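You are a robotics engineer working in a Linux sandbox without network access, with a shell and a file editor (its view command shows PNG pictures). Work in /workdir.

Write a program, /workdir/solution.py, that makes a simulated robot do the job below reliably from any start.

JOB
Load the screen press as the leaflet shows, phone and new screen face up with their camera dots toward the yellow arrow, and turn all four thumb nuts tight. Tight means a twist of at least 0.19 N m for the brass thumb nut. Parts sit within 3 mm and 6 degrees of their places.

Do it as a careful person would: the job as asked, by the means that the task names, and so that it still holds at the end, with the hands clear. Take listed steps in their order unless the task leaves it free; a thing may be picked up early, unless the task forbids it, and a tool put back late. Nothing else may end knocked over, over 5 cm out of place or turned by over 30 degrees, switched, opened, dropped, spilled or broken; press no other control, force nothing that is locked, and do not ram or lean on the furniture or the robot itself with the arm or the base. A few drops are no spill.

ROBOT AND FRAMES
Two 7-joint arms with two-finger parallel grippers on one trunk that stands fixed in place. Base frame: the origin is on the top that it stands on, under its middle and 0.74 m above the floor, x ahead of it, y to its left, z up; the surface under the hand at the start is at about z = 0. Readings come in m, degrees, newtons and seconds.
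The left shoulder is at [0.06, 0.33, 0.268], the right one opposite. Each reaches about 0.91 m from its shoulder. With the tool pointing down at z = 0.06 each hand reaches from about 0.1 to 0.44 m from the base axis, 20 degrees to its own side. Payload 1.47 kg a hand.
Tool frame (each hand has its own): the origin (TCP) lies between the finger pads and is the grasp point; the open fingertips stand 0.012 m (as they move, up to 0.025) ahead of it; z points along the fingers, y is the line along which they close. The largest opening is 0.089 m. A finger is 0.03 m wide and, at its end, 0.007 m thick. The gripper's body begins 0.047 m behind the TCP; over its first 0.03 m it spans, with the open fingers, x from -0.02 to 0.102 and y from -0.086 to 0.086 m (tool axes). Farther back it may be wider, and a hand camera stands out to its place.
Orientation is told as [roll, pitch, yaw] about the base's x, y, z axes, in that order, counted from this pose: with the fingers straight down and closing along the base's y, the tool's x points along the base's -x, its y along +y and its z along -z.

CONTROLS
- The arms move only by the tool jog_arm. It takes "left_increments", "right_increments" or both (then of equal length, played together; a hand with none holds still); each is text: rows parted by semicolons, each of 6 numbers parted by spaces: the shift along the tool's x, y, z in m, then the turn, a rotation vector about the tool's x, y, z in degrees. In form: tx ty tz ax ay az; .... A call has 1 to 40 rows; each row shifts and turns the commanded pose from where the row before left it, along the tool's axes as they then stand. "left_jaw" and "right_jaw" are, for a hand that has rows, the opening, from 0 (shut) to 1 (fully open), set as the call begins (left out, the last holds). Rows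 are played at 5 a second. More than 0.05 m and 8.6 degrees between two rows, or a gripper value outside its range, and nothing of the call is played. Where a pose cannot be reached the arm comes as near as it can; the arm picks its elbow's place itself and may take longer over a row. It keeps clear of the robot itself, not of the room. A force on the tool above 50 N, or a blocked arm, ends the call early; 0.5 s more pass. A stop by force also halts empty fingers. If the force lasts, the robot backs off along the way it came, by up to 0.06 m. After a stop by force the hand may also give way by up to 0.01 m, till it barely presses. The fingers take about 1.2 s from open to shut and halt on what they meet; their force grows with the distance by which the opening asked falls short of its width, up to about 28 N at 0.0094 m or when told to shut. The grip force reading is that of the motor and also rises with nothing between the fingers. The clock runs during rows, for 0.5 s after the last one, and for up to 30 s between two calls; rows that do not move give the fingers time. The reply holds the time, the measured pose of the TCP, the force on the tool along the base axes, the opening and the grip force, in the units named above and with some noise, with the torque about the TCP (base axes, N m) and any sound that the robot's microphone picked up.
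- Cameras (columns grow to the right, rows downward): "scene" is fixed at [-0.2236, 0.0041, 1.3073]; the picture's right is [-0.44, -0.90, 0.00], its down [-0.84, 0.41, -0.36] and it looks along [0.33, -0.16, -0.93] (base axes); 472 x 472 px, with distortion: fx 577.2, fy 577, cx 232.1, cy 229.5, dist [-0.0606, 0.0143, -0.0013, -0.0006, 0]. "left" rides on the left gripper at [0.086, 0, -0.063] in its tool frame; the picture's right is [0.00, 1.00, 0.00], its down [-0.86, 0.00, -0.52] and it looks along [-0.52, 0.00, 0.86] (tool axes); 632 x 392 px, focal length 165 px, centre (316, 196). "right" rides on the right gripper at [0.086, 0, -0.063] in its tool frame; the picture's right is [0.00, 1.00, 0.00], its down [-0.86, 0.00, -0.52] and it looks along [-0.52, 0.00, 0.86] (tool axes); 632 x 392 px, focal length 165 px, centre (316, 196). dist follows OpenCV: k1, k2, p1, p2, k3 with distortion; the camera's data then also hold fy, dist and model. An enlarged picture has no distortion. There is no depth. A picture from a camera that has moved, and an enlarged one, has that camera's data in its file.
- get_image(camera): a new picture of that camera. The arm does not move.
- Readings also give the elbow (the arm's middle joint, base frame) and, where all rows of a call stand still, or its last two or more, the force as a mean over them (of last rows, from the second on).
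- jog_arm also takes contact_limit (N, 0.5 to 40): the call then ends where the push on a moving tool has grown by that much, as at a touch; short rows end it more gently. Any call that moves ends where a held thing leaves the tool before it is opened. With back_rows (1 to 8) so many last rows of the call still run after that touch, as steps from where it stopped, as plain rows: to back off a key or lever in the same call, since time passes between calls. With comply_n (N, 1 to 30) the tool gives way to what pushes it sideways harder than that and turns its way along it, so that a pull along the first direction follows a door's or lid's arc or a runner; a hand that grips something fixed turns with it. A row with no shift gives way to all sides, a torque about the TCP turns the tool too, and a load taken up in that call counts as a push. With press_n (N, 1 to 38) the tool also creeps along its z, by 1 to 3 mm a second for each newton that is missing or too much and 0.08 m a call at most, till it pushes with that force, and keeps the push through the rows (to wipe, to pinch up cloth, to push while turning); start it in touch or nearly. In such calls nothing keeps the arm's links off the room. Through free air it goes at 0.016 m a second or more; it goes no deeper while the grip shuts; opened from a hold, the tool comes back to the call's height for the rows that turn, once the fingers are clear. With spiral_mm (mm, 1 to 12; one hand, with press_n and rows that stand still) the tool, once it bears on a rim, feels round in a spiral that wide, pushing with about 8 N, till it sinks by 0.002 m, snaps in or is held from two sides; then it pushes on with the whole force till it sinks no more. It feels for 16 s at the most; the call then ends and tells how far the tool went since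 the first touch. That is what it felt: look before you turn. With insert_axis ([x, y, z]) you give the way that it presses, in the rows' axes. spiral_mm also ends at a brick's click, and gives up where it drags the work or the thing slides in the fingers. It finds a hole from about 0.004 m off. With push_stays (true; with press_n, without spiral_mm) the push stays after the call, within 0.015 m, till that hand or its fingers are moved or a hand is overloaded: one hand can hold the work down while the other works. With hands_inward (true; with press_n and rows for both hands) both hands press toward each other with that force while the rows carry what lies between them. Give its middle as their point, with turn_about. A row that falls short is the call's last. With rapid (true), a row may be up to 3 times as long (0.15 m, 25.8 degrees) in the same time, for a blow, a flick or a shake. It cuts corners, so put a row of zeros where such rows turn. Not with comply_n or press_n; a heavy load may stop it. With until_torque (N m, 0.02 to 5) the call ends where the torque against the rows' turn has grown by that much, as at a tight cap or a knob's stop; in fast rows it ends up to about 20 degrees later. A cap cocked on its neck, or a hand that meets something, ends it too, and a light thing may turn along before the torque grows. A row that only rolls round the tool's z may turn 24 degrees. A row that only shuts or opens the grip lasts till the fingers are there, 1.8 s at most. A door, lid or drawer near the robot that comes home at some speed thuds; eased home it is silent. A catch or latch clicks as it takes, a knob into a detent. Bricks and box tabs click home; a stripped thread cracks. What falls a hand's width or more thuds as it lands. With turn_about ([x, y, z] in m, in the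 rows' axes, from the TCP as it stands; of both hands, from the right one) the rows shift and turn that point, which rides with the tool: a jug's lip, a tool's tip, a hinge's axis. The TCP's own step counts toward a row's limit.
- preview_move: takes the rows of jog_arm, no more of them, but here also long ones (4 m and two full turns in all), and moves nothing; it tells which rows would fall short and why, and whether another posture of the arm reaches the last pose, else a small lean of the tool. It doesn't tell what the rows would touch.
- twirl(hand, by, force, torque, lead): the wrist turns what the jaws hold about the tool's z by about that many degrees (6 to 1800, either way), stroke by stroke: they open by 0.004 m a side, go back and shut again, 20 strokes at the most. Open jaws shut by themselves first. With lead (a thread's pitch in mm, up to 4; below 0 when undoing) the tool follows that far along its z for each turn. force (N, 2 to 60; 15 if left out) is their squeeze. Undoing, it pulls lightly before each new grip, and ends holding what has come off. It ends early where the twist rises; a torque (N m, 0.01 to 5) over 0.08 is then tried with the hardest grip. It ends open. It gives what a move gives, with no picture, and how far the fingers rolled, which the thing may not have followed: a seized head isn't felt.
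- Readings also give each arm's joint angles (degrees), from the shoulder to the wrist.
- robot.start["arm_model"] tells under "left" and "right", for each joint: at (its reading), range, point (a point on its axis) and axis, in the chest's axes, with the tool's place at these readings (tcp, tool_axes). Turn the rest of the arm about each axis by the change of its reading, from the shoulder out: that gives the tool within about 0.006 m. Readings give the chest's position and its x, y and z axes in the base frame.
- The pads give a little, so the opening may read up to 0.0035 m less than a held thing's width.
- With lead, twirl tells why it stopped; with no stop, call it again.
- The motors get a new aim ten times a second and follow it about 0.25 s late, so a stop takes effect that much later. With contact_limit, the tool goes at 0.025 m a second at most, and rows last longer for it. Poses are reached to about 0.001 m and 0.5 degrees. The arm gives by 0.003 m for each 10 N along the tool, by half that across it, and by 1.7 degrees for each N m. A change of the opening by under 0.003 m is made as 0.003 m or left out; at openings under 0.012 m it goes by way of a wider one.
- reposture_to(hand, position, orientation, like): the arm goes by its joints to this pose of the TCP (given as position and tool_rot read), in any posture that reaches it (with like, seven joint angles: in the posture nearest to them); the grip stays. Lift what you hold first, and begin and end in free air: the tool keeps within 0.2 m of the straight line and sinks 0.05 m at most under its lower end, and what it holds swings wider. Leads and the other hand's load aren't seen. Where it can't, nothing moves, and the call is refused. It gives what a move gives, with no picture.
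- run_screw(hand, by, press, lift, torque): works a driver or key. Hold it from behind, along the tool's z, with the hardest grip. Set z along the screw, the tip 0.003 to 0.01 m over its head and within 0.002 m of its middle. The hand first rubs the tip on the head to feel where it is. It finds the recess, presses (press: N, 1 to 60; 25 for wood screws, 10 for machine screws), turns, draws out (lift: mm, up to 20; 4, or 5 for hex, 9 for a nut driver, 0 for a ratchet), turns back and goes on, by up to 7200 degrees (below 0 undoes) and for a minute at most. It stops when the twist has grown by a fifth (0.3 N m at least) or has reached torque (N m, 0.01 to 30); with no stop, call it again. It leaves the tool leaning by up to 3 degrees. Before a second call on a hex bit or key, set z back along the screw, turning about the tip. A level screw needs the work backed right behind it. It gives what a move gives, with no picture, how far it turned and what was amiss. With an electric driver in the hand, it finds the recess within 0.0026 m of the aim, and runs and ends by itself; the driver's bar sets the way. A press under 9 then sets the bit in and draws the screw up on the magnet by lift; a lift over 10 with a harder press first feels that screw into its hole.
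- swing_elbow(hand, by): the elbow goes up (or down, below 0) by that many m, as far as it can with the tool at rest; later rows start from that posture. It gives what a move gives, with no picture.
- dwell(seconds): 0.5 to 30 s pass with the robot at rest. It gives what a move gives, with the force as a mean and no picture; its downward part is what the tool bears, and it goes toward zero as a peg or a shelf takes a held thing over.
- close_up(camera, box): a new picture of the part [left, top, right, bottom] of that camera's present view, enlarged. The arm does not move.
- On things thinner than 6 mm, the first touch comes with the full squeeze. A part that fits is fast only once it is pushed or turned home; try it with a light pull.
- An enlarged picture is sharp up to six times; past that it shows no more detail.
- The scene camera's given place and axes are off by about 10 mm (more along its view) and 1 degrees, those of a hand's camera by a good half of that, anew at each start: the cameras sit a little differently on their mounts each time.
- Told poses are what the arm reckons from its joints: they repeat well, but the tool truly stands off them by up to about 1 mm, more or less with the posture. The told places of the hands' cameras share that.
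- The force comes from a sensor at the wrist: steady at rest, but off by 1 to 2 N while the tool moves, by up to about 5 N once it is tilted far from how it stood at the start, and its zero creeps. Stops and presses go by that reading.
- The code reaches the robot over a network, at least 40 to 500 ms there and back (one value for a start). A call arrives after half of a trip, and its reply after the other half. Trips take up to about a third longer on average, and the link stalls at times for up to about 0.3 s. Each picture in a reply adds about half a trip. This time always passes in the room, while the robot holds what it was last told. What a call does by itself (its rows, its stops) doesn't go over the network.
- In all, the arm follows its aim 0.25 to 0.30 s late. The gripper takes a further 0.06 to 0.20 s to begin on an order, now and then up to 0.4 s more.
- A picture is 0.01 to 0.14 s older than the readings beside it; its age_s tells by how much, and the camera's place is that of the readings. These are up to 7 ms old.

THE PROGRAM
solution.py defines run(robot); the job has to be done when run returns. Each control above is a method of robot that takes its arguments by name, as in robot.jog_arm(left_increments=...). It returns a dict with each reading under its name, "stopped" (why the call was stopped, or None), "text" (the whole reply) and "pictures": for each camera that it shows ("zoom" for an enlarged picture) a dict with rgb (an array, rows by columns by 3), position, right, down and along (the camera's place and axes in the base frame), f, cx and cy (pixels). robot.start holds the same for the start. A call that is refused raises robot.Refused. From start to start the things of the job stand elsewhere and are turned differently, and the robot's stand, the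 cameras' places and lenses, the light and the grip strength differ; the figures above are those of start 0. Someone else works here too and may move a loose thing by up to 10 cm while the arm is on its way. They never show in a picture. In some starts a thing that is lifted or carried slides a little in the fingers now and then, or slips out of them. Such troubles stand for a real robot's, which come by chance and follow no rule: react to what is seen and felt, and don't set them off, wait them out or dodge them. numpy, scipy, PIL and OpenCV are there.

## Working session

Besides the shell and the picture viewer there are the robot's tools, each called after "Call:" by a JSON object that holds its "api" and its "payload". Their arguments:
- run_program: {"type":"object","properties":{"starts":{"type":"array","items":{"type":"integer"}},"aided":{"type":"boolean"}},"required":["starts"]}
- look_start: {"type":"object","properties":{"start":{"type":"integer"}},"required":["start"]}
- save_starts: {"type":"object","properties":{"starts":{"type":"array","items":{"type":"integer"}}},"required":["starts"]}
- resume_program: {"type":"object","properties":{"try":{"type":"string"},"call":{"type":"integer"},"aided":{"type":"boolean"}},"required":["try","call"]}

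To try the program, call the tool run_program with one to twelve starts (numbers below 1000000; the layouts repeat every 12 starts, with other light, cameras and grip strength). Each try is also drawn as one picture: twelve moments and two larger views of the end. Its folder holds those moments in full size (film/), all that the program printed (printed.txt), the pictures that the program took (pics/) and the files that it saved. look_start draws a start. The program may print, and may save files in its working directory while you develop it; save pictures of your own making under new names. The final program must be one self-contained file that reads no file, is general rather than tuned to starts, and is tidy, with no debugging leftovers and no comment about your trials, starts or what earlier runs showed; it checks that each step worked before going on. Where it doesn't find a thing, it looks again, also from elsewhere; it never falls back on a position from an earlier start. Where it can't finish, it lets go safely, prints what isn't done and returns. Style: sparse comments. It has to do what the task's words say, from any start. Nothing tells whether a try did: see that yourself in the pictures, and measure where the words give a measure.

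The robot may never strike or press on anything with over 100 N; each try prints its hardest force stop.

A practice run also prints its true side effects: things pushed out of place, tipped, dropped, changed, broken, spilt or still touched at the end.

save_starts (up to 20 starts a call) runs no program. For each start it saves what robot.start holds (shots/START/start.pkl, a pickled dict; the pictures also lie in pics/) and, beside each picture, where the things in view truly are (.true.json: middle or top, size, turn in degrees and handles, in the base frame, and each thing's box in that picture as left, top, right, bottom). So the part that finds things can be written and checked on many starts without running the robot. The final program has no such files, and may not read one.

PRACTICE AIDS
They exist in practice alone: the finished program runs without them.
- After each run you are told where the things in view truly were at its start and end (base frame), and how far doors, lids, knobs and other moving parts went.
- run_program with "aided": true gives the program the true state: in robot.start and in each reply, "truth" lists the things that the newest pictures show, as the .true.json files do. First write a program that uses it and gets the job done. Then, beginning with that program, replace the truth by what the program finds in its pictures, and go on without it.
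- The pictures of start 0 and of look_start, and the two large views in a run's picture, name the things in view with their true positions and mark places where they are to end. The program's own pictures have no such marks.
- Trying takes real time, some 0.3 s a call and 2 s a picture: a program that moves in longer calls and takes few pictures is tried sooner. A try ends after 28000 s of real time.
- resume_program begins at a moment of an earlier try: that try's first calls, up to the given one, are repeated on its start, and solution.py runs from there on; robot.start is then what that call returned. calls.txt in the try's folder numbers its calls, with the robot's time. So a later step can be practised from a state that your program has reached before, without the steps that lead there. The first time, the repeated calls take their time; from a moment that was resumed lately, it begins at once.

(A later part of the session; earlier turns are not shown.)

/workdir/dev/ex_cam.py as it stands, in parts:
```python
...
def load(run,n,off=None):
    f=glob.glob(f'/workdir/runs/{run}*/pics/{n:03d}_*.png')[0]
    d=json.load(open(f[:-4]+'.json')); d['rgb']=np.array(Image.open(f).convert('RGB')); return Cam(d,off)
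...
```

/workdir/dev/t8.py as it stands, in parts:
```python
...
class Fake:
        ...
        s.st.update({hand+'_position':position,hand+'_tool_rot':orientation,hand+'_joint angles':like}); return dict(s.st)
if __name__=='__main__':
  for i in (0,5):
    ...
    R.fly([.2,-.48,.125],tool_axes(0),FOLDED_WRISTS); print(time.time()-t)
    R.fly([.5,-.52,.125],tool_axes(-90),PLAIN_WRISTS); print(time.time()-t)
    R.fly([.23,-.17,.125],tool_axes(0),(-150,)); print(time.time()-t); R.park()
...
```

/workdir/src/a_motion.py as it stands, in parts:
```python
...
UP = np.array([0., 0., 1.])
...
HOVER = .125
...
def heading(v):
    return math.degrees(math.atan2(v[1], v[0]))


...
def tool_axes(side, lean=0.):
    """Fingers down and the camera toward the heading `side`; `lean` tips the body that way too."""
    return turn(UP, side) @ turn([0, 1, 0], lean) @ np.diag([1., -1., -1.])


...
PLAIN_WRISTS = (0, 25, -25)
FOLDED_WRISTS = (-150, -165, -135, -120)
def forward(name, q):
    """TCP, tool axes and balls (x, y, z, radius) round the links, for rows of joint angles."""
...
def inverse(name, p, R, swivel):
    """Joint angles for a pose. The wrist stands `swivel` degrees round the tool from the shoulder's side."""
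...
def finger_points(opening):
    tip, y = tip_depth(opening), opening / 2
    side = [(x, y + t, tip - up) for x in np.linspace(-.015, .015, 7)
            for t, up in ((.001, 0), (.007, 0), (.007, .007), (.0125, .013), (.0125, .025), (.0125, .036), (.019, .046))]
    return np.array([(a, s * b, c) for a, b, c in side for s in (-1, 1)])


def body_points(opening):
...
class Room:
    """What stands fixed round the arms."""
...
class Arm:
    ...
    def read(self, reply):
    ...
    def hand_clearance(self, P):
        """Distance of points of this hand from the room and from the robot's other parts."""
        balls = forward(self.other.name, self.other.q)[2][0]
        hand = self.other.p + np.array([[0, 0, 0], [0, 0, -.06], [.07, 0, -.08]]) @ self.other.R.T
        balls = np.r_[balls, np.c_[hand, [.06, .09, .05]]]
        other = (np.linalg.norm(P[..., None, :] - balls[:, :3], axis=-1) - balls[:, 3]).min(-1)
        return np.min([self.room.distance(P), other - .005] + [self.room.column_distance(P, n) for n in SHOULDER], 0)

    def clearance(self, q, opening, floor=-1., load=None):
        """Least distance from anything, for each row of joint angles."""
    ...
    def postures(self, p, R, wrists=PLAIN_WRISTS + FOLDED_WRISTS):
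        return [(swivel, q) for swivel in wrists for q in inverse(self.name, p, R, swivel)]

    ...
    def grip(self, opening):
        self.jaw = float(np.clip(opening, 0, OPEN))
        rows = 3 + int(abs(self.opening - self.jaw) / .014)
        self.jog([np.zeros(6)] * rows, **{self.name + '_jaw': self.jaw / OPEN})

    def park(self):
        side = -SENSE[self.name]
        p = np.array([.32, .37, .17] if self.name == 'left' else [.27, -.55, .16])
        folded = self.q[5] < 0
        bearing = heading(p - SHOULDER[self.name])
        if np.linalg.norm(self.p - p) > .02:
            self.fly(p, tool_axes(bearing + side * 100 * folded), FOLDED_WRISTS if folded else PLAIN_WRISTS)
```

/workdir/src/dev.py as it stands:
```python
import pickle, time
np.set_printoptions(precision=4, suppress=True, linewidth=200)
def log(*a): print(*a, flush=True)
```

View /workdir/start0/pics/000_scene.png

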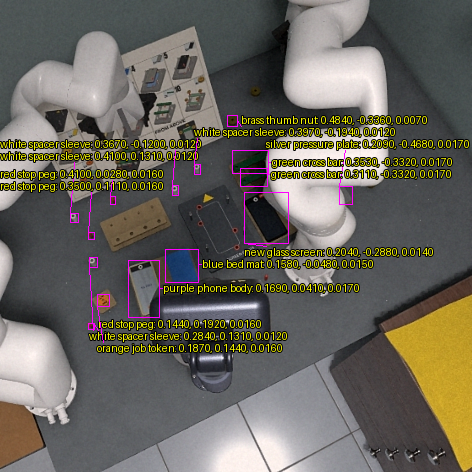

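View /workdir/shots/0/pics/000_left.png

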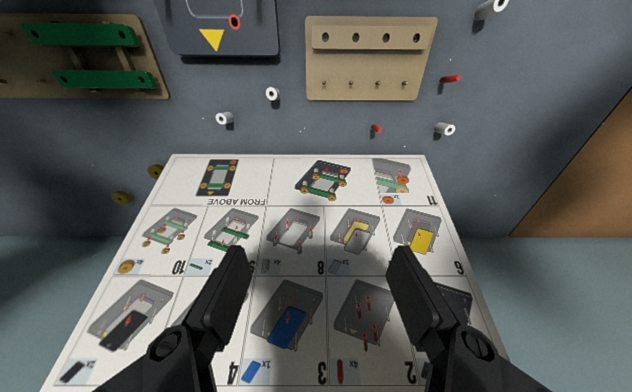

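```bash
cd /workdir; cat > dev/t9.py <<'E'
import pickle, numpy as np
for i in range(12):
    s=pickle.load(open(f'shots/{i}/start.pkl','rb'))
    p=s['pictures']
    print(i,s['left_position'],s['left_tool_rot'],s['right_position'],s['right_tool_rot'],[ (p[k]['rgb'].shape[:2],round(p[k]['f'],1),p[k]['cx'],p[k]['cy'],'dist' in p[k]) for k in ('left','right')])
print(s.keys()); print(p['left'].keys())
E
python3 dev/t9.py; sed -i 's/R.fly(\[.5,-.52,.125\]/R.fly([.45,-.56,.125]/' dev/t8.py; python3 dev/t8.py 2>&1 | cut -c1-200
```

```text
0 [0.4591, -0.0597, 0.2203] [0.0, 0.0, 0.0] [0.4389, -0.4925, 0.2905] [-0.1, 0.0, -0.1] [((392, 632), 165.3, 316.0, 196.0, False), ((392, 632), 165.3, 316.0, 196.0, False)]
1 [0.4626, -0.0034, 0.2419] [0.0, 0.0, -0.2] [0.367, -0.5036, 0.257] [-0.1, 0.0, -0.1] [((392, 632), 165.3, 316.0, 196.0, False), ((392, 632), 165.3, 316.0, 196.0, False)]
2 [0.4591, -0.0574, 0.2545] [0.0, 0.0, 0.0] [0.3339, -0.4874, 0.3037] [0.0, 0.0, 0.0] [((392, 632), 165.3, 316.0, 196.0, False), ((392, 632), 165.3, 316.0, 196.0, False)]
3 [0.4627, -0.0046, 0.338] [0.0, 0.0, 0.0] [0.3941, -0.422, 0.2815] [0.0, 0.0, 0.0] [((392, 632), 165.3, 316.0, 196.0, False), ((392, 632), 165.3, 316.0, 196.0, False)]
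4 [0.4626, -0.0014, 0.293] [0.2, 0.0, 0.0] [0.3922, -0.4521, 0.298] [0.0, 0.0, 0.0] [((392, 632), 165.3, 316.0, 196.0, False), ((392, 632), 165.3, 316.0, 196.0, False)]
5 [0.463, -0.0108, 0.3339] [0.0, -0.1, 0.0] [0.4252, -0.487, 0.3418] [0.0, 0.0, 0.1] [((392, 632), 165.3, 316.0, 196.0, False), ((392, 632), 165.3, 316.0, 196.0, False)]
6 [0.3861, -0.0656, 0.3039] [-0.2, 0.1, 0.0] [0.4127, -0.4299, 0.2846] [0.0, 0.0, 0.0] [((392, 632), 165.3, 316.0, 196.0, False), ((392, 632), 165.3, 316.0, 196.0, False)]
7 [0.462, -0.029, 0.3261] [0.0, 0.0, 0.1] [0.4021, -0.5073, 0.306] [0.0, 0.0, 0.0] [((392, 632), 165.3, 316.0, 196.0, False), ((392, 632), 165.3, 316.0, 196.0, False)]
8 [0.3873, -0.058, 0.321] [0.0, 0.0, 0.0] [0.3334, -0.5103, 0.3505] [0.0, -0.1, 0.1] [((392, 632), 165.3, 316.0, 196.0, False), ((392, 632), 165.3, 316.0, 196.0, False)]
9 [0.4613, -0.0415, 0.2202] [-0.1, 0.0, 0.2] [0.4073, -0.4948, 0.3143] [0.0, 0.0, 0.0] [((392, 632), 165.3, 316.0, 196.0, False), ((392, 632), 165.3, 316.0, 196.0, False)]
10 [0.4597, -0.0537, 0.2204] [0.0, 0.0, 0.0] [0.3697, -0.4068, 0.3489] [0.1, 0.0, 0.2] [((392, 632), 165.3, 316.0, 196.0, False), ((392, 632), 165.3, 316.0, 196.0, False)]
11 [0.3848, -0.0731, 0.3251] [0.0, 0.0, 0.0] [0.4034, -0.4916, 0.3028] [0.0, 0.0, -0.1] [((392, 632), 165.3, 316.0, 196.0, False), ((392, 632), 165.3, 316.0, 196.0, False)]
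dict_keys(['stopped', 'text', 't', 'left_position', 'left_tool_rot', 'left_force', 'left_wrist_torque', 'left_opening', 'left_grasp_force', 'left_joint angles', 'left_elbow', 'right_position', 'right_tool_rot', 'right_force', 'right_wrist_torque', 'right_opening', 'right_grasp_force', 'right_joint angles', 'right_elbow', 'chest position', 'chest axes', 'pictures', 'arm_model'])
dict_keys(['position', 'right', 'down', 'along', 'f', 'cx', 'cy', 'age_s', 'rgb'])
(array([[ 0.4584, -0.0601,  0.2204]]), array([[[-1.    ,  0.0014,  0.0001],
        [ 0.0014,  1.    , -0.0002],
        [-0.0001, -0.0002, -1.    ]]])) [ 0.4591 -0.0597  0.2203] [[-1.  0. -0.]
 [-0.  1. -0.]
 [-0.  0. -1.]] [0.0342] [0.0805]
    right [ 0.27 -0.55  0.16] [  0.   0. 134.] [-92. -39.  44. 154.  30.  60. -25.]
    left [ 0.388 -0.06   0.26 ] [-0. -0. -0.] [  27.    7.   24.  104.   -3.   70. -128.]
    left [0.32 0.37 0.17] [  -0.   -0. -171.] [ -9. -40.   0. 161.   0.  59.  -0.]
0.12131714820861816
    right [ 0.289 -0.491  0.18 ] [  0.  -0. 102.] [-128.   22.  108.  131.  155.  -59. -107.]
    right [ 0.23  -0.17   0.125] [  0.  -0. 180.] [ -63.   20.  118.  145.  156.  -47. -107.]
0.21470212936401367
    right [ 0.2   -0.48   0.125] [  -0.    0. -180.] [-141.   44.  119.  154.  135.  -60. -167.]
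0.2383124828338623
    right [ 0.45  -0.56   0.125] [ 0.  0. 90.] [-134.  -27.   99.  128.   34.   53.   34.]
0.263502836227417
    right [ 0.289 -0.491  0.18 ] [  0.  -0. 102.] [-128.   22.  108.  131.  155.  -59. -107.]
    right [ 0.23  -0.17   0.125] [  0.  -0. 180.] [ -63.   20.  118.  145.  156.  -47. -107.]
0.35875487327575684
    right [ 0.27 -0.55  0.16] [ 0. -0. 34.] [-124.   22.   92.  128.  153.  -56.  -50.]
Traceback (most recent call last):
  File "/workdir/dev/t8.py", line 18, in <module>
    L.fly([.14,.25,.125],tool_axes(-60)); print(time.time()-t)
    ~~~~~^^^^^^^^^^^^^^^^^^^^^^^^^^^^^^^
  File "<string>", line 302, in fly
Trouble: out of reach for the left arm
```

View /workdir/v/hands0.png

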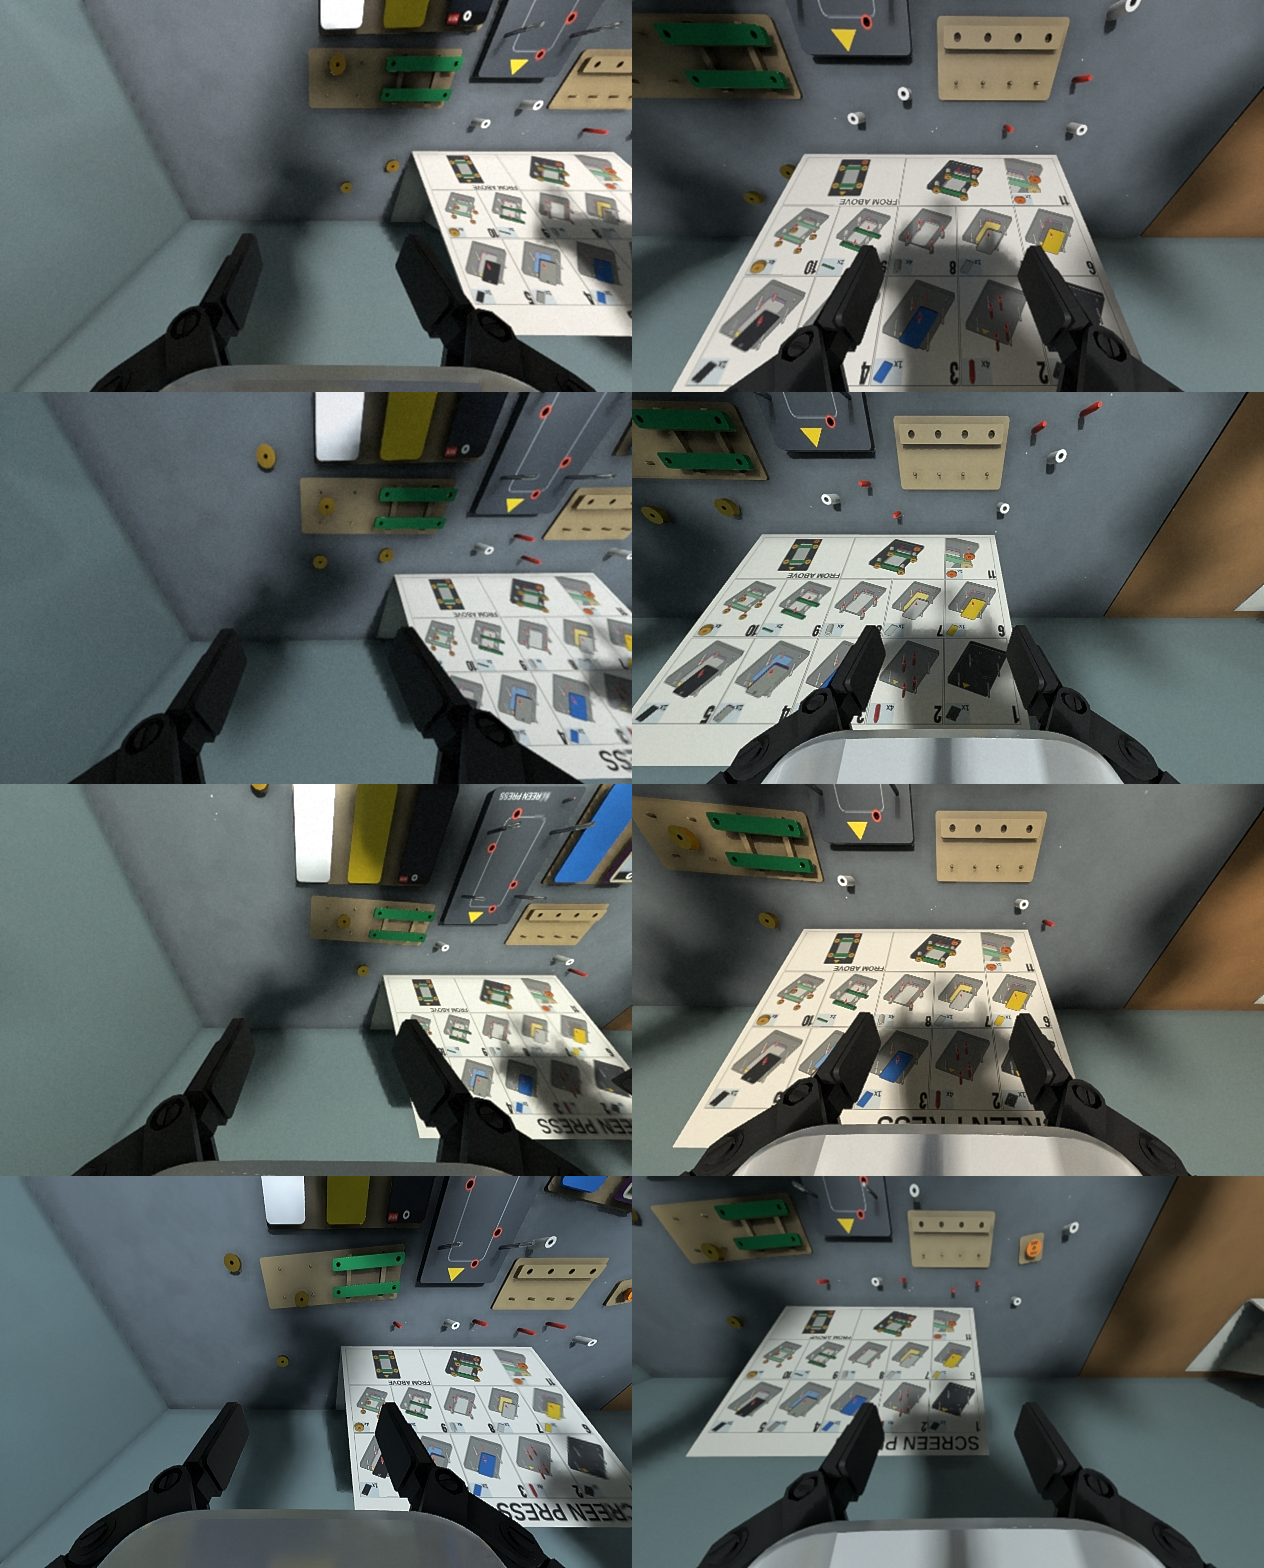

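```bash
cd /workdir; cat > dev/t10.py <<'E'
exec(open('dev/t8.py').read().split("if __name__")[0])
import json,glob
def truth(i):
    T=[]
    for f in glob.glob(f'shots/{i}/pics/*.true.json'):
        for t in json.load(open(f))['things']:
            if not any(np.linalg.norm(np.subtract(t['centre'],u['centre']))<.002 for u in T): T.append(t)
    return T
rb=Fake(0); room=Room(); L,R=Arm(rb,'left',room),Arm(rb,'right',room); L.other,R.other=R,L
rb.reposture_to=lambda hand,position,orientation,like:(rb.st.update({hand+'_position':position,hand+'_tool_rot':orientation,hand+'_joint angles':like}),dict(rb.st))[1]
R.park(); L.park()
room.leaflet=(np.array([.45,-.15,0]),0,.22)
for A,p in ((L,(.143,.258)),(R,(.068,-.218)),(R,(.084,-.024)),(L,(.084,-.024)),(R,(.001,-.093)),(L,(.001,-.093)),(L,(.041,.109)),(R,(.54,-.42)),(R,(-.02,-.5)),(L,(.42,-.1))):
    print(A.name,p)
    for z in (.04,.125):
        s=''
        for side in range(0,360,15):
            c='.'
            for sw,q in A.postures(np.r_[p,z],tool_axes(side)):
                if A.clearance(q,.03)[0]>.005: c=('P' if abs(sw)<90 else 'F') if c=='.' else ('B' if (c=='P')!=(abs(sw)<90) or c=='B' else c)
            s+=c
        print('   ',z,s)
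E
python3 dev/t10.py
```

```text
left (0.143, 0.258)
    0.04 ........................
    0.125 ........................
right (0.068, -0.218)
    0.04 ........................
    0.125 ........................
right (0.084, -0.024)
    0.04 ........................
    0.125 ......................B.
left (0.084, -0.024)
    0.04 ........................
    0.125 ......................P.
right (0.001, -0.093)
    0.04 ...............PPPPPPP..
    0.125 PPPPPP....PPPPPPPPPPPPPP
left (0.001, -0.093)
    0.04 ...............FFFFFFF..
    0.125 ........................
left (0.041, 0.109)
    0.04 PPPPPPPPPPPPPPP......PPP
    0.125 FFFFFFFFFFFFFF....FFFFFF
right (0.54, -0.42)
    0.04 ........................
    0.125 ........................
right (-0.02, -0.5)
    0.04 FFFFFFFFFFFFFFFFFFFFFFFF
    0.125 BBBBBBBBBBBBBBBBBBBBBBBB
left (0.42, -0.1)
    0.04 ........BBBBBBBBB.......
    0.125 ...BBBBBBBBBBBBBBBBPPB..
```

```bash
cd /workdir; cat > src/b_camera.py <<'E'


# ---------------------------------------------------------------- cameras

def picture_axes(picture):
    return Rotation.from_matrix(np.array([picture['right'], picture['down'], picture['along']], float).T).as_matrix()


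class Eye:
    """A hand's camera, with the correction (shift and turn) of its told place."""

    def __init__(self, arm):
        picture = arm.robot.start['pictures'][arm.name]
        self.arm = arm
        self.size = np.array(picture['rgb'].shape[1::-1])
        self.f, self.centre = picture['f'], np.array([picture['cx'], picture['cy']])
        self.place = (picture['position'] - arm.p) @ arm.R
        self.axes = arm.R.T @ picture_axes(picture)
        self.offset = np.zeros(6)

    def look(self, at=None, zoom=1.6):
        """An enlarged picture round a point, or of what lies under the camera."""
        arm, half = self.arm, self.size / zoom / 2
        middle = self.centre * [1, 0]
        if at is not None:
            d = ((at - arm.p) @ arm.R - self.place) @ self.axes - self.offset[:3]
            middle = self.centre + self.f * d[:2] / max(d[2], .01)
        middle = np.clip(middle, half, self.size - half)
        reply = arm.robot.close_up(camera=arm.name, box=np.r_[middle - half, middle + half].round(2).tolist())
        self.truth = reply.get('truth')  #DEV
        return View(reply['pictures']['zoom'], self)


class View:
    """A picture and the camera that took it."""

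    def __init__(self, picture, eye):
        self.eye = eye
        self.rgb = picture['rgb']
        self.f, self.centre = picture['f'], np.array([picture['cx'], picture['cy']]) - .5
        self.told = np.array(picture['position'], float), picture_axes(picture)
        self.tool = eye.arm.p, eye.arm.R, eye.arm.opening
        self.correct()
        keep(self)  #DEV

    def correct(self):
        (p, R), offset = self.told, self.eye.offset
        self.p, self.R = p + R @ offset[:3], R @ Rotation.from_rotvec(offset[3:]).as_matrix()
        return self
E
cat > src/dev.py <<'E'


import pickle, time, types
np.set_printoptions(precision=4, suppress=True, linewidth=200)
def log(*a): print(*a, flush=True)
KEPT = []
TAG = ['']
def keep(view):
    KEPT.append(dict(n=len(KEPT), tag=TAG[0], arm=view.eye.arm.name, rgb=cv2.imencode('.png', view.rgb)[1].tobytes(), f=view.f, centre=view.centre, told=view.told, tool=view.tool, offset=view.eye.offset.copy(), truth=getattr(view.eye, 'truth', None), q=view.eye.arm.q))
def dump():
    pickle.dump(KEPT, open('views.pkl', 'wb'))
E
cat > dev/collect.py <<'E'


def run(robot):
    room = Room()
    L, R = Arm(robot, 'left', room), Arm(robot, 'right', room)
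    L.other, R.other = R, L
    for A in (L, R):
        A.eye = Eye(A); TAG[0] = 'start'; A.eye.truth = robot.start['truth']; View(robot.start['pictures'][A.name], A.eye)
    things = []
    def note(A):
        for t in A.eye.truth:
            if not any(np.linalg.norm(np.subtract(t['centre'], u['centre'])) < .002 for u in things): things.append(t)
    def attempt(f, *a):
        t = a[0].reply['t'] if a and hasattr(a[0], 'reply') else 0
        try: f(*a); return True
        except Trouble as e: log('trouble', a[1:2], e)
    def survey(A, spots, wrists):
        for x, y in spots:
            TAG[0] = 'survey'
            if attempt(A.fly, [x, y, .2], tool_axes(0), wrists): A.eye.look(); note(A)
    def calibrate(A, swivel):
        C = np.array([.235, -.172, .016])
        q = min((q for _, q in A.postures(C + .105 * UP, tool_axes(0), (swivel,))), key=lambda q: abs(q[0]) + abs(q[2]))
        for j7, z in ((-160, .105), (-80, .105), (0, .105), (80, .105), (160, .105), (90, .17), (-90, .17)):
            Q = forward(A.name, np.r_[q[:6], j7])[1][0]
            TAG[0] = 'press'
            if attempt(A.fly, C + z * UP, Q, (swivel,)): A.eye.look(C, 1.8 if z < .15 else 2.3)
    def visit(A):
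        for t in sorted(things, key=lambda t: t['centre'][1]):
            c = np.array(t['centre'])
            if (c[1] > -.13) != (A is L) or c[1] > .3 or c[2] > .03 or c[2] < 0: continue
            sides = [t['yaw'] + 90, t['yaw'] - 90] if t['size'][1] > .1 else [t['yaw'], t['yaw'] + 180] if t['size'][0] > .1 else list(np.random.permutation(24) * 15.)
            fam = PLAIN_WRISTS if A is L else FOLDED_WRISTS
            for wr, side in [(w, s) for w in (fam, PLAIN_WRISTS + FOLDED_WRISTS) for s in sides]:
                Q = tool_axes(side); lo = np.r_[c[:2], t['foot_top_z'][1] + .035]; hi = np.r_[c[:2], HOVER]
                ok = [(sw, q) for sw, q in A.postures(hi, Q, wr) if A.clearance(q, .08)[0] > .012 and any(np.abs(k - q).max() < 40 and A.clearance(k, .08)[0] > .012 for k in inverse(A.name, lo, Q, sw))]
                if ok: break
            else:
                log('no visit', t['name'], c); continue
            t0 = A.reply['t']
            if not attempt(A.travel, min((q for _, q in ok), key=lambda q: np.abs(q - A.q).sum())): continue
            e = np.linalg.norm(A.p - hi); t1 = A.reply['t']
            A.grip(min(t['size'][:2]) + .014)
            TAG[0] = 'hover ' + t['name']; A.eye.look(c, 1.8 if max(t['size']) > .1 else 2.5)
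            if attempt(A.go, lo, Q):
                TAG[0] = 'near ' + t['name']; A.eye.look(c, 1.3 if max(t['size']) > .1 else 4)
            attempt(A.go, hi, Q)
            log(A.name, t['name'], c, 'dt %.1f err %.4f' % (t1 - t0, e), A.q)
    try:
        R.park()
        survey(L, [(.28, -.08), (.28, .14), (.13, .12)], PLAIN_WRISTS + FOLDED_WRISTS)
        calibrate(L, 0)
        L.park()
        survey(R, [(.36, -.54), (.19, -.52), (.28, -.27), (.13, -.16)], FOLDED_WRISTS)
        calibrate(R, -150)
        visit(R); R.park(); visit(L); L.park()
    finally:
        pickle.dump(things, open('things.pkl', 'wb')); dump()
E
cat src/a_motion.py src/b_camera.py src/dev.py dev/collect.py > solution.py; python3 -c "import ast;ast.parse(open('solution.py').read())"
```

```text
(no output)
```

Call:
{"api": "run_program", "payload": {"starts": [1], "aided": true}}

```text
start 1: the program ran to its end; ended at 208 s after 135 calls; force stops 0; side effects: none; picture: runs/011_start1/film.png
truly, at the start (base frame, m): blue bed mat middle [0.18, -0.038, 0.015], turned -77.0 degrees; purple phone body middle [0.16, 0.05, 0.017], turned -77.0 degrees; new glass screen middle [0.191, -0.292, 0.014], turned -89.0 degrees; yellow cushion pad middle [0.192, -0.382, 0.015], turned -89.0 degrees; silver pressure plate middle [0.193, -0.472, 0.017], turned -89.0 degrees; red stop peg middle [0.287, 0.178, 0.016], turned 96.0 degrees; white spacer sleeve middle [0.399, 0.087, 0.012], turned 40.0 degrees; red stop peg middle [0.367, -0.127, 0.016], turned -165.0 degrees; white spacer sleeve middle [0.231, 0.165, 0.012], turned 122.0 degrees; red stop peg middle [0.304, 0.118, 0.016], turned 75.0 degrees; white spacer sleeve middle [0.334, 0.153, 0.012], turned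 -42.0 degrees; red stop peg middle [0.409, -0.086, 0.016], turned 143.0 degrees; white spacer sleeve middle [0.387, -0.187, 0.012], turned -34.0 degrees; green cross bar middle [0.298, -0.343, 0.017], turned -91.0 degrees; green cross bar middle [0.34, -0.343, 0.017], turned -91.0 degrees; orange job token middle [0.146, 0.139, 0.016], turned -93.0 degrees
truly, at the end (base frame, m): blue bed mat middle [0.18, -0.038, 0.015], turned -77.0 degrees; purple phone body middle [0.16, 0.05, 0.017], turned -77.0 degrees; new glass screen middle [0.191, -0.292, 0.014], turned -89.0 degrees; yellow cushion pad middle [0.192, -0.382, 0.015], turned -89.0 degrees; silver pressure plate middle [0.193, -0.472, 0.017], turned -89.0 degrees; red stop peg middle [0.287, 0.178, 0.016], turned 96.0 degrees; white spacer sleeve middle [0.399, 0.087, 0.012], turned 40.0 degrees; red stop peg middle [0.367, -0.127, 0.016], turned -165.0 degrees; white spacer sleeve middle [0.231, 0.165, 0.012], turned 122.0 degrees; red stop peg middle [0.304, 0.118, 0.016], turned 75.0 degrees; white spacer sleeve middle [0.334, 0.153, 0.012], turned -42.0 degrees; red stop peg middle [0.409, -0.086, 0.016], turned 143.0 degrees; white spacer sleeve middle [0.387, -0.187, 0.012], turned -34.0 degrees; green cross bar middle [0.298, -0.343, 0.017], turned -91.0 degrees; green cross bar middle [0.34, -0.343, 0.017], turned -91.0 degrees; orange job token middle [0.146, 0.139, 0.016], turned -93.0 degrees
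.7   0.   58.4  61.5]
refused left [ 68.4  13.8   2.5 106.7  -0.5  59.4  90.1] [ 71.  14.   0. 107.  -0.  59. -90.] it found no way there; nothing moved
refused left [ 68.4  13.8   2.5 106.7  -0.5  59.4  90.1] [ 68.  14.   2. 107.  -0.  59. -90.] it found no way there; nothing moved
refused left [ 68.4  13.8   2.5 106.7  -0.5  59.4  90.2] [ 71.  14.   0. 107.  -0.  59. -90.] it found no way there; nothing moved
refused left [ 68.4  13.8   2.5 106.7  -0.5  59.4  90.2] [ 71.  14.   0. 107.  -0.  59. -90.] it found no way there; nothing moved
refused left [ 68.4  13.8   2.5 106.7  -0.5  59.4  90.2] [ 71.  14.   0. 107.  -0.  59. -90.] it found no way there; nothing moved
refused left [ 68.4  13.8   2.5 106.7  -0.5  59.4  90.2] [ 71.  14.   0. 107.  -0.  59. -90.] it found no way there; nothing moved
trouble (array([[-0.9443, -0.3292, -0.    ],
       [-0.3292,  0.9443,  0.    ],
       [ 0.    ,  0.    , -1.    ]]),) the left arm finds no way
right silver pressure plate [ 0.193 -0.472  0.017] dt 2.8 err 0.0009 [  42.2  -51.1  -60.3  157.2  131.6  -64.6 -161. ]
no visit yellow cushion pad [ 0.192 -0.382  0.015]
right green cross bar [ 0.298 -0.343  0.017] dt 3.5 err 0.0003 [ 90.3 -41.8 -69.6 147.7 133.5 -59.6 -34. ]
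right green cross bar [ 0.34  -0.343  0.017] dt 1.2 err 0.0005 [100.9 -45.5 -78.9 139.5 129.  -63.7 -33.5]
right new glass screen [ 0.191 -0.292  0.014] dt 2.9 err 0.0005 [  58.6  -33.6  -28.   162.4  160.5  -49.6 -133.4]
right white spacer sleeve [ 0.387 -0.187  0.012] dt 3.7 err 0.0004 [-10.3  17.7  40.7 117.3 165.1 -49.9   8.6]
left red stop peg [ 0.367 -0.127  0.016] dt 89.2 err 0.0007 [ 54.8  21.7   1.5 106.2  -0.8  52.2 131.6]
left red stop peg [ 0.409 -0.086  0.016] dt 7.1 err 0.0003 [  46.7   20.3    3.8  108.4   -2.    51.3 -128.1]
left blue bed mat [ 0.18  -0.038  0.015] dt 5.1 err 0.0003 [ 69.2  -6.5   2.8 142.5   0.2  44.3  84.5]
left purple phone body [0.16  0.05  0.017] dt 1.5 err 0.0008 [ 66.3 -25.7   4.3 159.8   2.4  45.7  81.6]
left white spacer sleeve [0.399 0.087 0.012] dt 5.8 err 0.0004 [  42.    -1.3   -6.3  136.8   -0.2   44.4 -159.3]
left red stop peg [0.304 0.118 0.016] dt 1.9 err 0.0005 [  39.9  -19.4    0.9  154.9    0.7   44.4 -110.1]
left orange job token [0.146 0.139 0.016] dt 4.9 err 0.0009 [128.5 -21.7 -50.6 149.4 157.1 -46.9  81.4]
left white spacer sleeve [0.334 0.153 0.012] dt 4.5 err 0.0007 [ 155.    34.  -121.8  152.4   36.5   53.2   64.3]
trouble () the left arm finds no way
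trouble () the left arm finds no way
```

```bash
cd /workdir; ls runs/011_start1; head -40 runs/011_start1/printed.txt | cut -c1-170; sed -n 1,60p runs/011_start1/calls.txt | cut -c1-200; cat runs/011_start1/calls.txt | tail -62 | cut -c1-120 | head -30
```

```text
calls.txt
film
film.png
pics
printed.txt
solution.py
things.pkl
views.pkl
other posture left [ 62.   1.   0. 121.  -0.  58.  62.] [ 48.5   0.9  13.2 120.7   0.   58.4  61.5]
refused left [ 68.4  13.8   2.5 106.7  -0.5  59.4  90.1] [ 71.  14.   0. 107.  -0.  59. -90.] it found no way there; nothing moved
refused left [ 68.4  13.8   2.5 106.7  -0.5  59.4  90.1] [ 68.  14.   2. 107.  -0.  59. -90.] it found no way there; nothing moved
refused left [ 68.4  13.8   2.5 106.7  -0.5  59.4  90.2] [ 71.  14.   0. 107.  -0.  59. -90.] it found no way there; nothing moved
refused left [ 68.4  13.8   2.5 106.7  -0.5  59.4  90.2] [ 71.  14.   0. 107.  -0.  59. -90.] it found no way there; nothing moved
refused left [ 68.4  13.8   2.5 106.7  -0.5  59.4  90.2] [ 71.  14.   0. 107.  -0.  59. -90.] it found no way there; nothing moved
refused left [ 68.4  13.8   2.5 106.7  -0.5  59.4  90.2] [ 71.  14.   0. 107.  -0.  59. -90.] it found no way there; nothing moved
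trouble (array([[-0.9443, -0.3292, -0.    ],
       [-0.3292,  0.9443,  0.    ],
       [ 0.    ,  0.    , -1.    ]]),) the left arm finds no way
right silver pressure plate [ 0.193 -0.472  0.017] dt 2.8 err 0.0009 [  42.2  -51.1  -60.3  157.2  131.6  -64.6 -161. ]
no visit yellow cushion pad [ 0.192 -0.382  0.015]
right green cross bar [ 0.298 -0.343  0.017] dt 3.5 err 0.0003 [ 90.3 -41.8 -69.6 147.7 133.5 -59.6 -34. ]
right green cross bar [ 0.34  -0.343  0.017] dt 1.2 err 0.0005 [100.9 -45.5 -78.9 139.5 129.  -63.7 -33.5]
right new glass screen [ 0.191 -0.292  0.014] dt 2.9 err 0.0005 [  58.6  -33.6  -28.   162.4  160.5  -49.6 -133.4]
right white spacer sleeve [ 0.387 -0.187  0.012] dt 3.7 err 0.0004 [-10.3  17.7  40.7 117.3 165.1 -49.9   8.6]
left red stop peg [ 0.367 -0.127  0.016] dt 89.2 err 0.0007 [ 54.8  21.7   1.5 106.2  -0.8  52.2 131.6]
left red stop peg [ 0.409 -0.086  0.016] dt 7.1 err 0.0003 [  46.7   20.3    3.8  108.4   -2.    51.3 -128.1]
left blue bed mat [ 0.18  -0.038  0.015] dt 5.1 err 0.0003 [ 69.2  -6.5   2.8 142.5   0.2  44.3  84.5]
left purple phone body [0.16  0.05  0.017] dt 1.5 err 0.0008 [ 66.3 -25.7   4.3 159.8   2.4  45.7  81.6]
left white spacer sleeve [0.399 0.087 0.012] dt 5.8 err 0.0004 [  42.    -1.3   -6.3  136.8   -0.2   44.4 -159.3]
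left red stop peg [0.304 0.118 0.016] dt 1.9 err 0.0005 [  39.9  -19.4    0.9  154.9    0.7   44.4 -110.1]
left orange job token [0.146 0.139 0.016] dt 4.9 err 0.0009 [128.5 -21.7 -50.6 149.4 157.1 -46.9  81.4]
left white spacer sleeve [0.334 0.153 0.012] dt 4.5 err 0.0007 [ 155.    34.  -121.8  152.4   36.5   53.2   64.3]
trouble () the left arm finds no way
trouble () the left arm finds no way
1 3.6 s reposture_to
2 8.5 s reposture_to
3 8.7 s close_up
4 10.6 s reposture_to
5 10.8 s close_up
6 12.4 s reposture_to
7 12.6 s close_up
8 17.6 s reposture_to
9 17.9 s close_up
10 20.7 s reposture_to
11 20.9 s close_up
12 23.6 s reposture_to
13 23.8 s close_up
14 26.4 s reposture_to
15 26.6 s close_up
16 29.2 s reposture_to
17 29.4 s close_up
18 31.9 s reposture_to
19 32.0 s close_up
20 33.6 s reposture_to
21 34.8 s reposture_to
22 35.9 s reposture_to
23 37.1 s reposture_to
24 40.0 s reposture_to
25 44.6 s reposture_to
26 44.8 s close_up
27 47.4 s reposture_to
28 47.6 s close_up
29 54.3 s reposture_to
30 54.5 s close_up
31 56.8 s reposture_to
32 57.0 s close_up
33 59.5 s reposture_to
34 59.7 s close_up
35 62.3 s reposture_to
36 62.5 s close_up
37 65.1 s reposture_to
38 65.2 s close_up
39 67.8 s reposture_to
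40 68.0 s close_up
41 70.7 s reposture_to
42 70.8 s close_up
43 73.3 s reposture_to
44 73.5 s close_up
45 78.1 s reposture_to
46 78.3 s close_up
47 80.9 s reposture_to
48 82.8 s jog_arm
49 83.0 s close_up
50 84.6 s jog_arm
51 84.8 s close_up
52 86.5 s jog_arm
53 90.0 s reposture_to
54 92.3 s jog_arm
55 92.5 s close_up
56 94.2 s jog_arm
57 94.3 s close_up
58 96.0 s jog_arm
59 97.2 s reposture_to
60 98.5 s jog_arm
68 109.3 s jog_arm
69 109.5 s close_up
70 111.1 s jog_arm
71 114.8 s reposture_to
72 117.6 s jog_arm
73 117.8 s close_up
74 119.4 s jog_arm
75 119.6 s close_up
76 121.3 s jog_arm
77 124.4 s reposture_to
78 128.1 s reposture_to
79 129.2 s reposture_to
80 132.4 s jog_arm
81 132.6 s close_up
82 134.0 s jog_arm
83 134.2 s close_up
84 135.6 s jog_arm
85 141.5 s reposture_to
86 142.7 s reposture_to
87 144.1 s jog_arm
88 144.2 s close_up
89 145.7 s jog_arm
90 145.9 s close_up
91 147.3 s jog_arm
92 152.4 s reposture_to
93 155.2 s jog_arm
94 155.4 s close_up
95 157.0 s jog_arm
96 157.2 s close_up
97 158.9 s jog_arm
```

```bash
cd /workdir; cat > dev/fake.py <<'E'
import pickle,time,sys,json,glob
for f in sorted(glob.glob('/workdir/src/[a-z]_*.py'))+['/workdir/src/dev.py']: exec(compile(open(f).read(),f,'exec'))
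class Fake:
    class Refused(Exception): pass
    verbose=False
    def __init__(s,i): s.start=pickle.load(open(f'/workdir/shots/{i}/start.pkl','rb')); s.st=dict(s.start); s.n=0
    def reposture_to(s,hand,position,orientation,like):
        s.n+=1
        if s.verbose: print('   ',hand,np.round(position,3),np.round(orientation),np.round(like))
        s.st.update({hand+'_position':position,hand+'_tool_rot':orientation,hand+'_joint angles':like}); return dict(s.st)
def setq(A,q):
    p,R,_=forward(A.name,np.array(q,float))
    A.read(A.robot.reposture_to(A.name,p[0].tolist(),Rotation.from_matrix(R[0]*[-1,1,-1]).as_euler('xyz',degrees=True),list(q)))
def arms(i=0):
    rb=Fake(i); room=Room(); L,R=Arm(rb,'left',room),Arm(rb,'right',room); L.other,R.other=R,L
    return rb,room,L,R
E
cat > dev/t11.py <<'E'
exec(open('dev/fake.py').read())
rb,room,L,R=arms(1); R.park(); rb.verbose=True
setq(L,[155,34,-121.8,152.4,36.5,53.2,64.3]); L.opening=.028
print(L.p,L.clearance(L.q,.028,CLUTTER))
p=np.array([.32,.37,.17]); 
for sw,q in L.postures(p,tool_axes(heading(p-SHOULDER['left'])),PLAIN_WRISTS):
    t=np.linspace(0,1,12)[:,None]; print(sw,q.round(),(L.clearance(L.q+t*(q-L.q),.028,CLUTTER)*1e3).round())
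for side in (1,181):
  for z in (.125,.052,.03):
    for sw,q in R.postures(np.array([.192,-.382,z]),tool_axes(side)): print(side,z,sw,q.round(),R.clearance(q,.08))
E
python3 dev/t11.py
```

```text
    left [0.334 0.154 0.125] [   0.   -0. -120.] [ 155.   34. -122.  152.   36.   53.   64.]
[0.3345 0.1539 0.1248] [0.034]
0 [ -9. -40.   0. 161.   0.  59.  -0.] [ 34. -17. -51. -70. -74. -65. -48. -24.  -1.  25.  51.  79.]
25 [ 30. -48. -36. 159. -29.  66.  25.] [ 34. -11. -41. -58. -63. -60. -49. -33. -12.  -3.  -6.   7.]
25 [-150.   48.  144.  159.  -29.   66.   25.] [  34.  -34.  -89. -122. -140. -163. -165. -135.  -86.  -73.  -56.    7.]
-25 [-47. -48.  36. 159.  29.  66. -25.] [ 34. -26. -62. -73. -62. -37.  -5.  28.  55.  73.  80.  56.]
-25 [ 133.   48. -144.  159.   29.   66.  -25.] [34. 38. 43. 47. 51. 55. 60. 64. 62. 59. 56. 56.]
1 0.125 -135 [  36.  -38.  -37.  163.  152.  -53. -158.] [0.0031]
1 0.125 -135 [-144.   38.  143.  163.  152.  -53. -158.] [0.0031]
1 0.125 -120 [  51.  -48.  -44.  165.  143.  -59. -143.] [-0.0033]
1 0.125 -120 [-129.   48.  136.  165.  143.  -59. -143.] [-0.0033]
1 0.052 -135 [  41.  -22.  -47.  167.  149.  -32. -158.] [0.0088]
1 0.052 -135 [-139.   22.  133.  167.  149.  -32. -158.] [0.0088]
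1 0.052 -120 [  53.  -30.  -54.  169.  138.  -37. -143.] [0.0041]
1 0.052 -120 [-127.   30.  126.  169.  138.  -37. -143.] [0.0041]
1 0.03 -135 [  47.  -16.  -54.  168.  148.  -25. -158.] [0.0046]
1 0.03 -135 [-133.   16.  126.  168.  148.  -25. -158.] [0.0046]
1 0.03 -120 [  57.  -22.  -59.  170.  137.  -29. -143.] [0.0016]
1 0.03 -120 [-123.   22.  121.  170.  137.  -29. -143.] [0.0016]
181 0.125 -150 [ 20. -32. -27. 161. 161. -49.   7.] [-0.0163]
181 0.125 -150 [-160.   32.  153.  161.  161.  -49.    7.] [-0.0163]
181 0.125 -135 [ 36. -38. -37. 163. 152. -53.  22.] [-0.0245]
181 0.125 -135 [-144.   38.  143.  163.  152.  -53.   22.] [-0.0245]
181 0.125 -120 [ 51. -48. -44. 165. 143. -59.  37.] [-0.027]
181 0.125 -120 [-129.   48.  136.  165.  143.  -59.   37.] [-0.027]
181 0.052 -150 [ 26. -17. -37. 166. 159. -30.   7.] [-0.0039]
181 0.052 -150 [-154.   17.  143.  166.  159.  -30.    7.] [-0.0039]
181 0.052 -165 [  5. -13. -21. 165. 170. -28.  -8.] [-0.0039]
181 0.052 -135 [ 41. -22. -47. 167. 149. -32.  22.] [-0.0039]
181 0.052 -135 [-139.   22.  133.  167.  149.  -32.   22.] [-0.0039]
181 0.052 -120 [ 53. -30. -54. 169. 138. -37.  37.] [-0.0039]
181 0.052 -120 [-127.   30.  126.  169.  138.  -37.   37.] [-0.0039]
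181 0.03 -150 [ 34. -11. -46. 166. 159. -23.   7.] [-0.0039]
181 0.03 -150 [-146.   11.  134.  166.  159.  -23.    7.] [-0.0039]
181 0.03 -165 [ 13.  -8. -29. 165. 170. -22.  -8.] [-0.0039]
181 0.03 -165 [-167.    8.  151.  165.  170.  -22.   -8.] [-0.0039]
181 0.03 -135 [ 47. -16. -54. 168. 148. -25.  22.] [-0.0039]
181 0.03 -135 [-133.   16.  126.  168.  148.  -25.   22.] [-0.0039]
181 0.03 -120 [ 57. -22. -59. 170. 137. -29.  37.] [-0.0039]
181 0.03 -120 [-123.   22.  121.  170.  137.  -29.   37.] [-0.0039]
```

```bash
cd /workdir; cat > dev/t12.py <<'E'
exec(open('dev/fake.py').read())
rb,room,L,R=arms(1); L.park()
def terms(self,q,opening):
        p, R, balls = forward(self.name, q)
        points = np.r_[body_points(opening), finger_points(opening)[::5]]
        P = p[:, None] + points @ R.transpose(0, 2, 1)
        links = balls[:, 2:]
        fixed = np.minimum(self.hand_clearance(links[:, 2:, :3]) - links[:, 2:, 3] - .004, links[:, 2:, 2] - .12).min(1)
        end = np.concatenate([np.dstack([P, np.zeros(P.shape[:2])]), balls[:, 9:]], 1)
        own = np.linalg.norm(end[:, :, None, :3] - balls[:, None, :4, :3], axis=-1) - end[..., 3:] - balls[:, None, :4, 3]
        fore = np.linalg.norm(P[:, :, None] - balls[:, None, 6:9, :3], axis=-1) - balls[:, None, 6:9, 3]
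        return np.array([self.hand_clearance(P).min(), fixed[0], own.min(), fore.min()]), np.unravel_index(own[0].argmin(),own[0].shape),len(points)
for z in (.125,.03):
    for sw,q in R.postures(np.array([.192,-.382,z]),tool_axes(1),(-165,-150,-135,-120,120,135,150,165,180))[::2]: print(z,sw,q.round(),terms(R,q,.08))
import glob
for i in range(12):
    T=[]
    for f in glob.glob(f'shots/{i}/pics/*.true.json'):
        for t in json.load(open(f))['things']:
            if t['size'][1]>.1 and t['name'] not in [u['name'] for u in T]: T.append(t)
    print(i,[(t['name'].split()[-1],round(float(np.hypot(t['centre'][0]-.06,t['centre'][1]+.33)),3),t['yaw']) for t in T if t['centre'][1]<-.2])
E
python3 dev/t12.py
```

```text
0.125 -135 [  36.  -38.  -37.  163.  152.  -53. -158.] (array([ 0.0376,  0.0449, -0.0049,  0.1388]), (np.int64(43), np.int64(0)), 66)
0.125 -120 [  51.  -48.  -44.  165.  143.  -59. -143.] (array([ 0.0376,  0.0449, -0.0113,  0.1311]), (np.int64(43), np.int64(0)), 66)
0.125 120 [ -94.  -48.   44.  165. -143.  -59.   97.] (array([ 0.0376,  0.0449, -0.0074,  0.128 ]), (np.int64(43), np.int64(1)), 66)
0.125 135 [ -79.  -38.   37.  163. -152.  -53.  112.] (array([0.0376, 0.0449, 0.001 , 0.1376]), (np.int64(43), np.int64(1)), 66)
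0.125 150 [ -63.  -32.   27.  161. -161.  -49.  127.] (array([0.0376, 0.0449, 0.0123, 0.1427]), (np.int64(70), np.int64(1)), 66)
0.03 -135 [  47.  -16.  -54.  168.  148.  -25. -158.] (array([ 0.0376,  0.0449, -0.0034,  0.1597]), (np.int64(68), np.int64(0)), 66)
0.03 -120 [  57.  -22.  -59.  170.  137.  -29. -143.] (array([ 0.0376,  0.0449, -0.0064,  0.1582]), (np.int64(68), np.int64(0)), 66)
0.03 120 [-100.  -22.   59.  170. -137.  -29.   97.] (array([ 0.0376,  0.0449, -0.0064,  0.1623]), (np.int64(68), np.int64(1)), 66)
0.03 135 [ -90.  -16.   54.  168. -148.  -25.  112.] (array([ 0.0376,  0.0449, -0.0034,  0.1631]), (np.int64(68), np.int64(1)), 66)
0.03 150 [ -77.  -11.   46.  166. -159.  -23.  127.] (array([0.0376, 0.0449, 0.0031, 0.1626]), (np.int64(68), np.int64(1)), 66)
0.03 165 [ -56.   -8.   29.  165. -170.  -22.  142.] (array([0.0376, 0.0449, 0.0177, 0.1618]), (np.int64(68), np.int64(1)), 66)
0 [('screen', 0.15, -88.0), ('pad', 0.155, -88.0), ('plate', 0.203, -88.0)]
1 [('screen', 0.136, -89.0), ('pad', 0.142, -89.0), ('plate', 0.195, -89.0)]
2 [('screen', 0.137, -91.0), ('pad', 0.155, -91.0), ('plate', 0.214, -91.0)]
3 [('screen', 0.133, -90.0), ('pad', 0.133, -90.0), ('plate', 0.185, -90.0)]
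4 [('screen', 0.135, -88.0), ('pad', 0.159, -88.0), ('plate', 0.219, -88.0)]
5 [('screen', 0.135, -90.0), ('pad', 0.146, -90.0), ('plate', 0.201, -90.0)]
6 [('screen', 0.132, -88.0), ('pad', 0.145, -88.0), ('plate', 0.202, -88.0)]
7 [('screen', 0.135, -90.0), ('pad', 0.146, -90.0), ('plate', 0.201, -90.0)]
8 [('screen', 0.135, -90.0), ('pad', 0.146, -90.0), ('plate', 0.201, -90.0)]
9 [('screen', 0.135, -90.0), ('pad', 0.146, -90.0), ('plate', 0.201, -90.0)]
10 [('screen', 0.14, -92.0), ('pad', 0.143, -92.0), ('plate', 0.193, -92.0)]
11 [('screen', 0.135, -90.0), ('pad', 0.146, -90.0), ('plate', 0.201, -90.0)]
```

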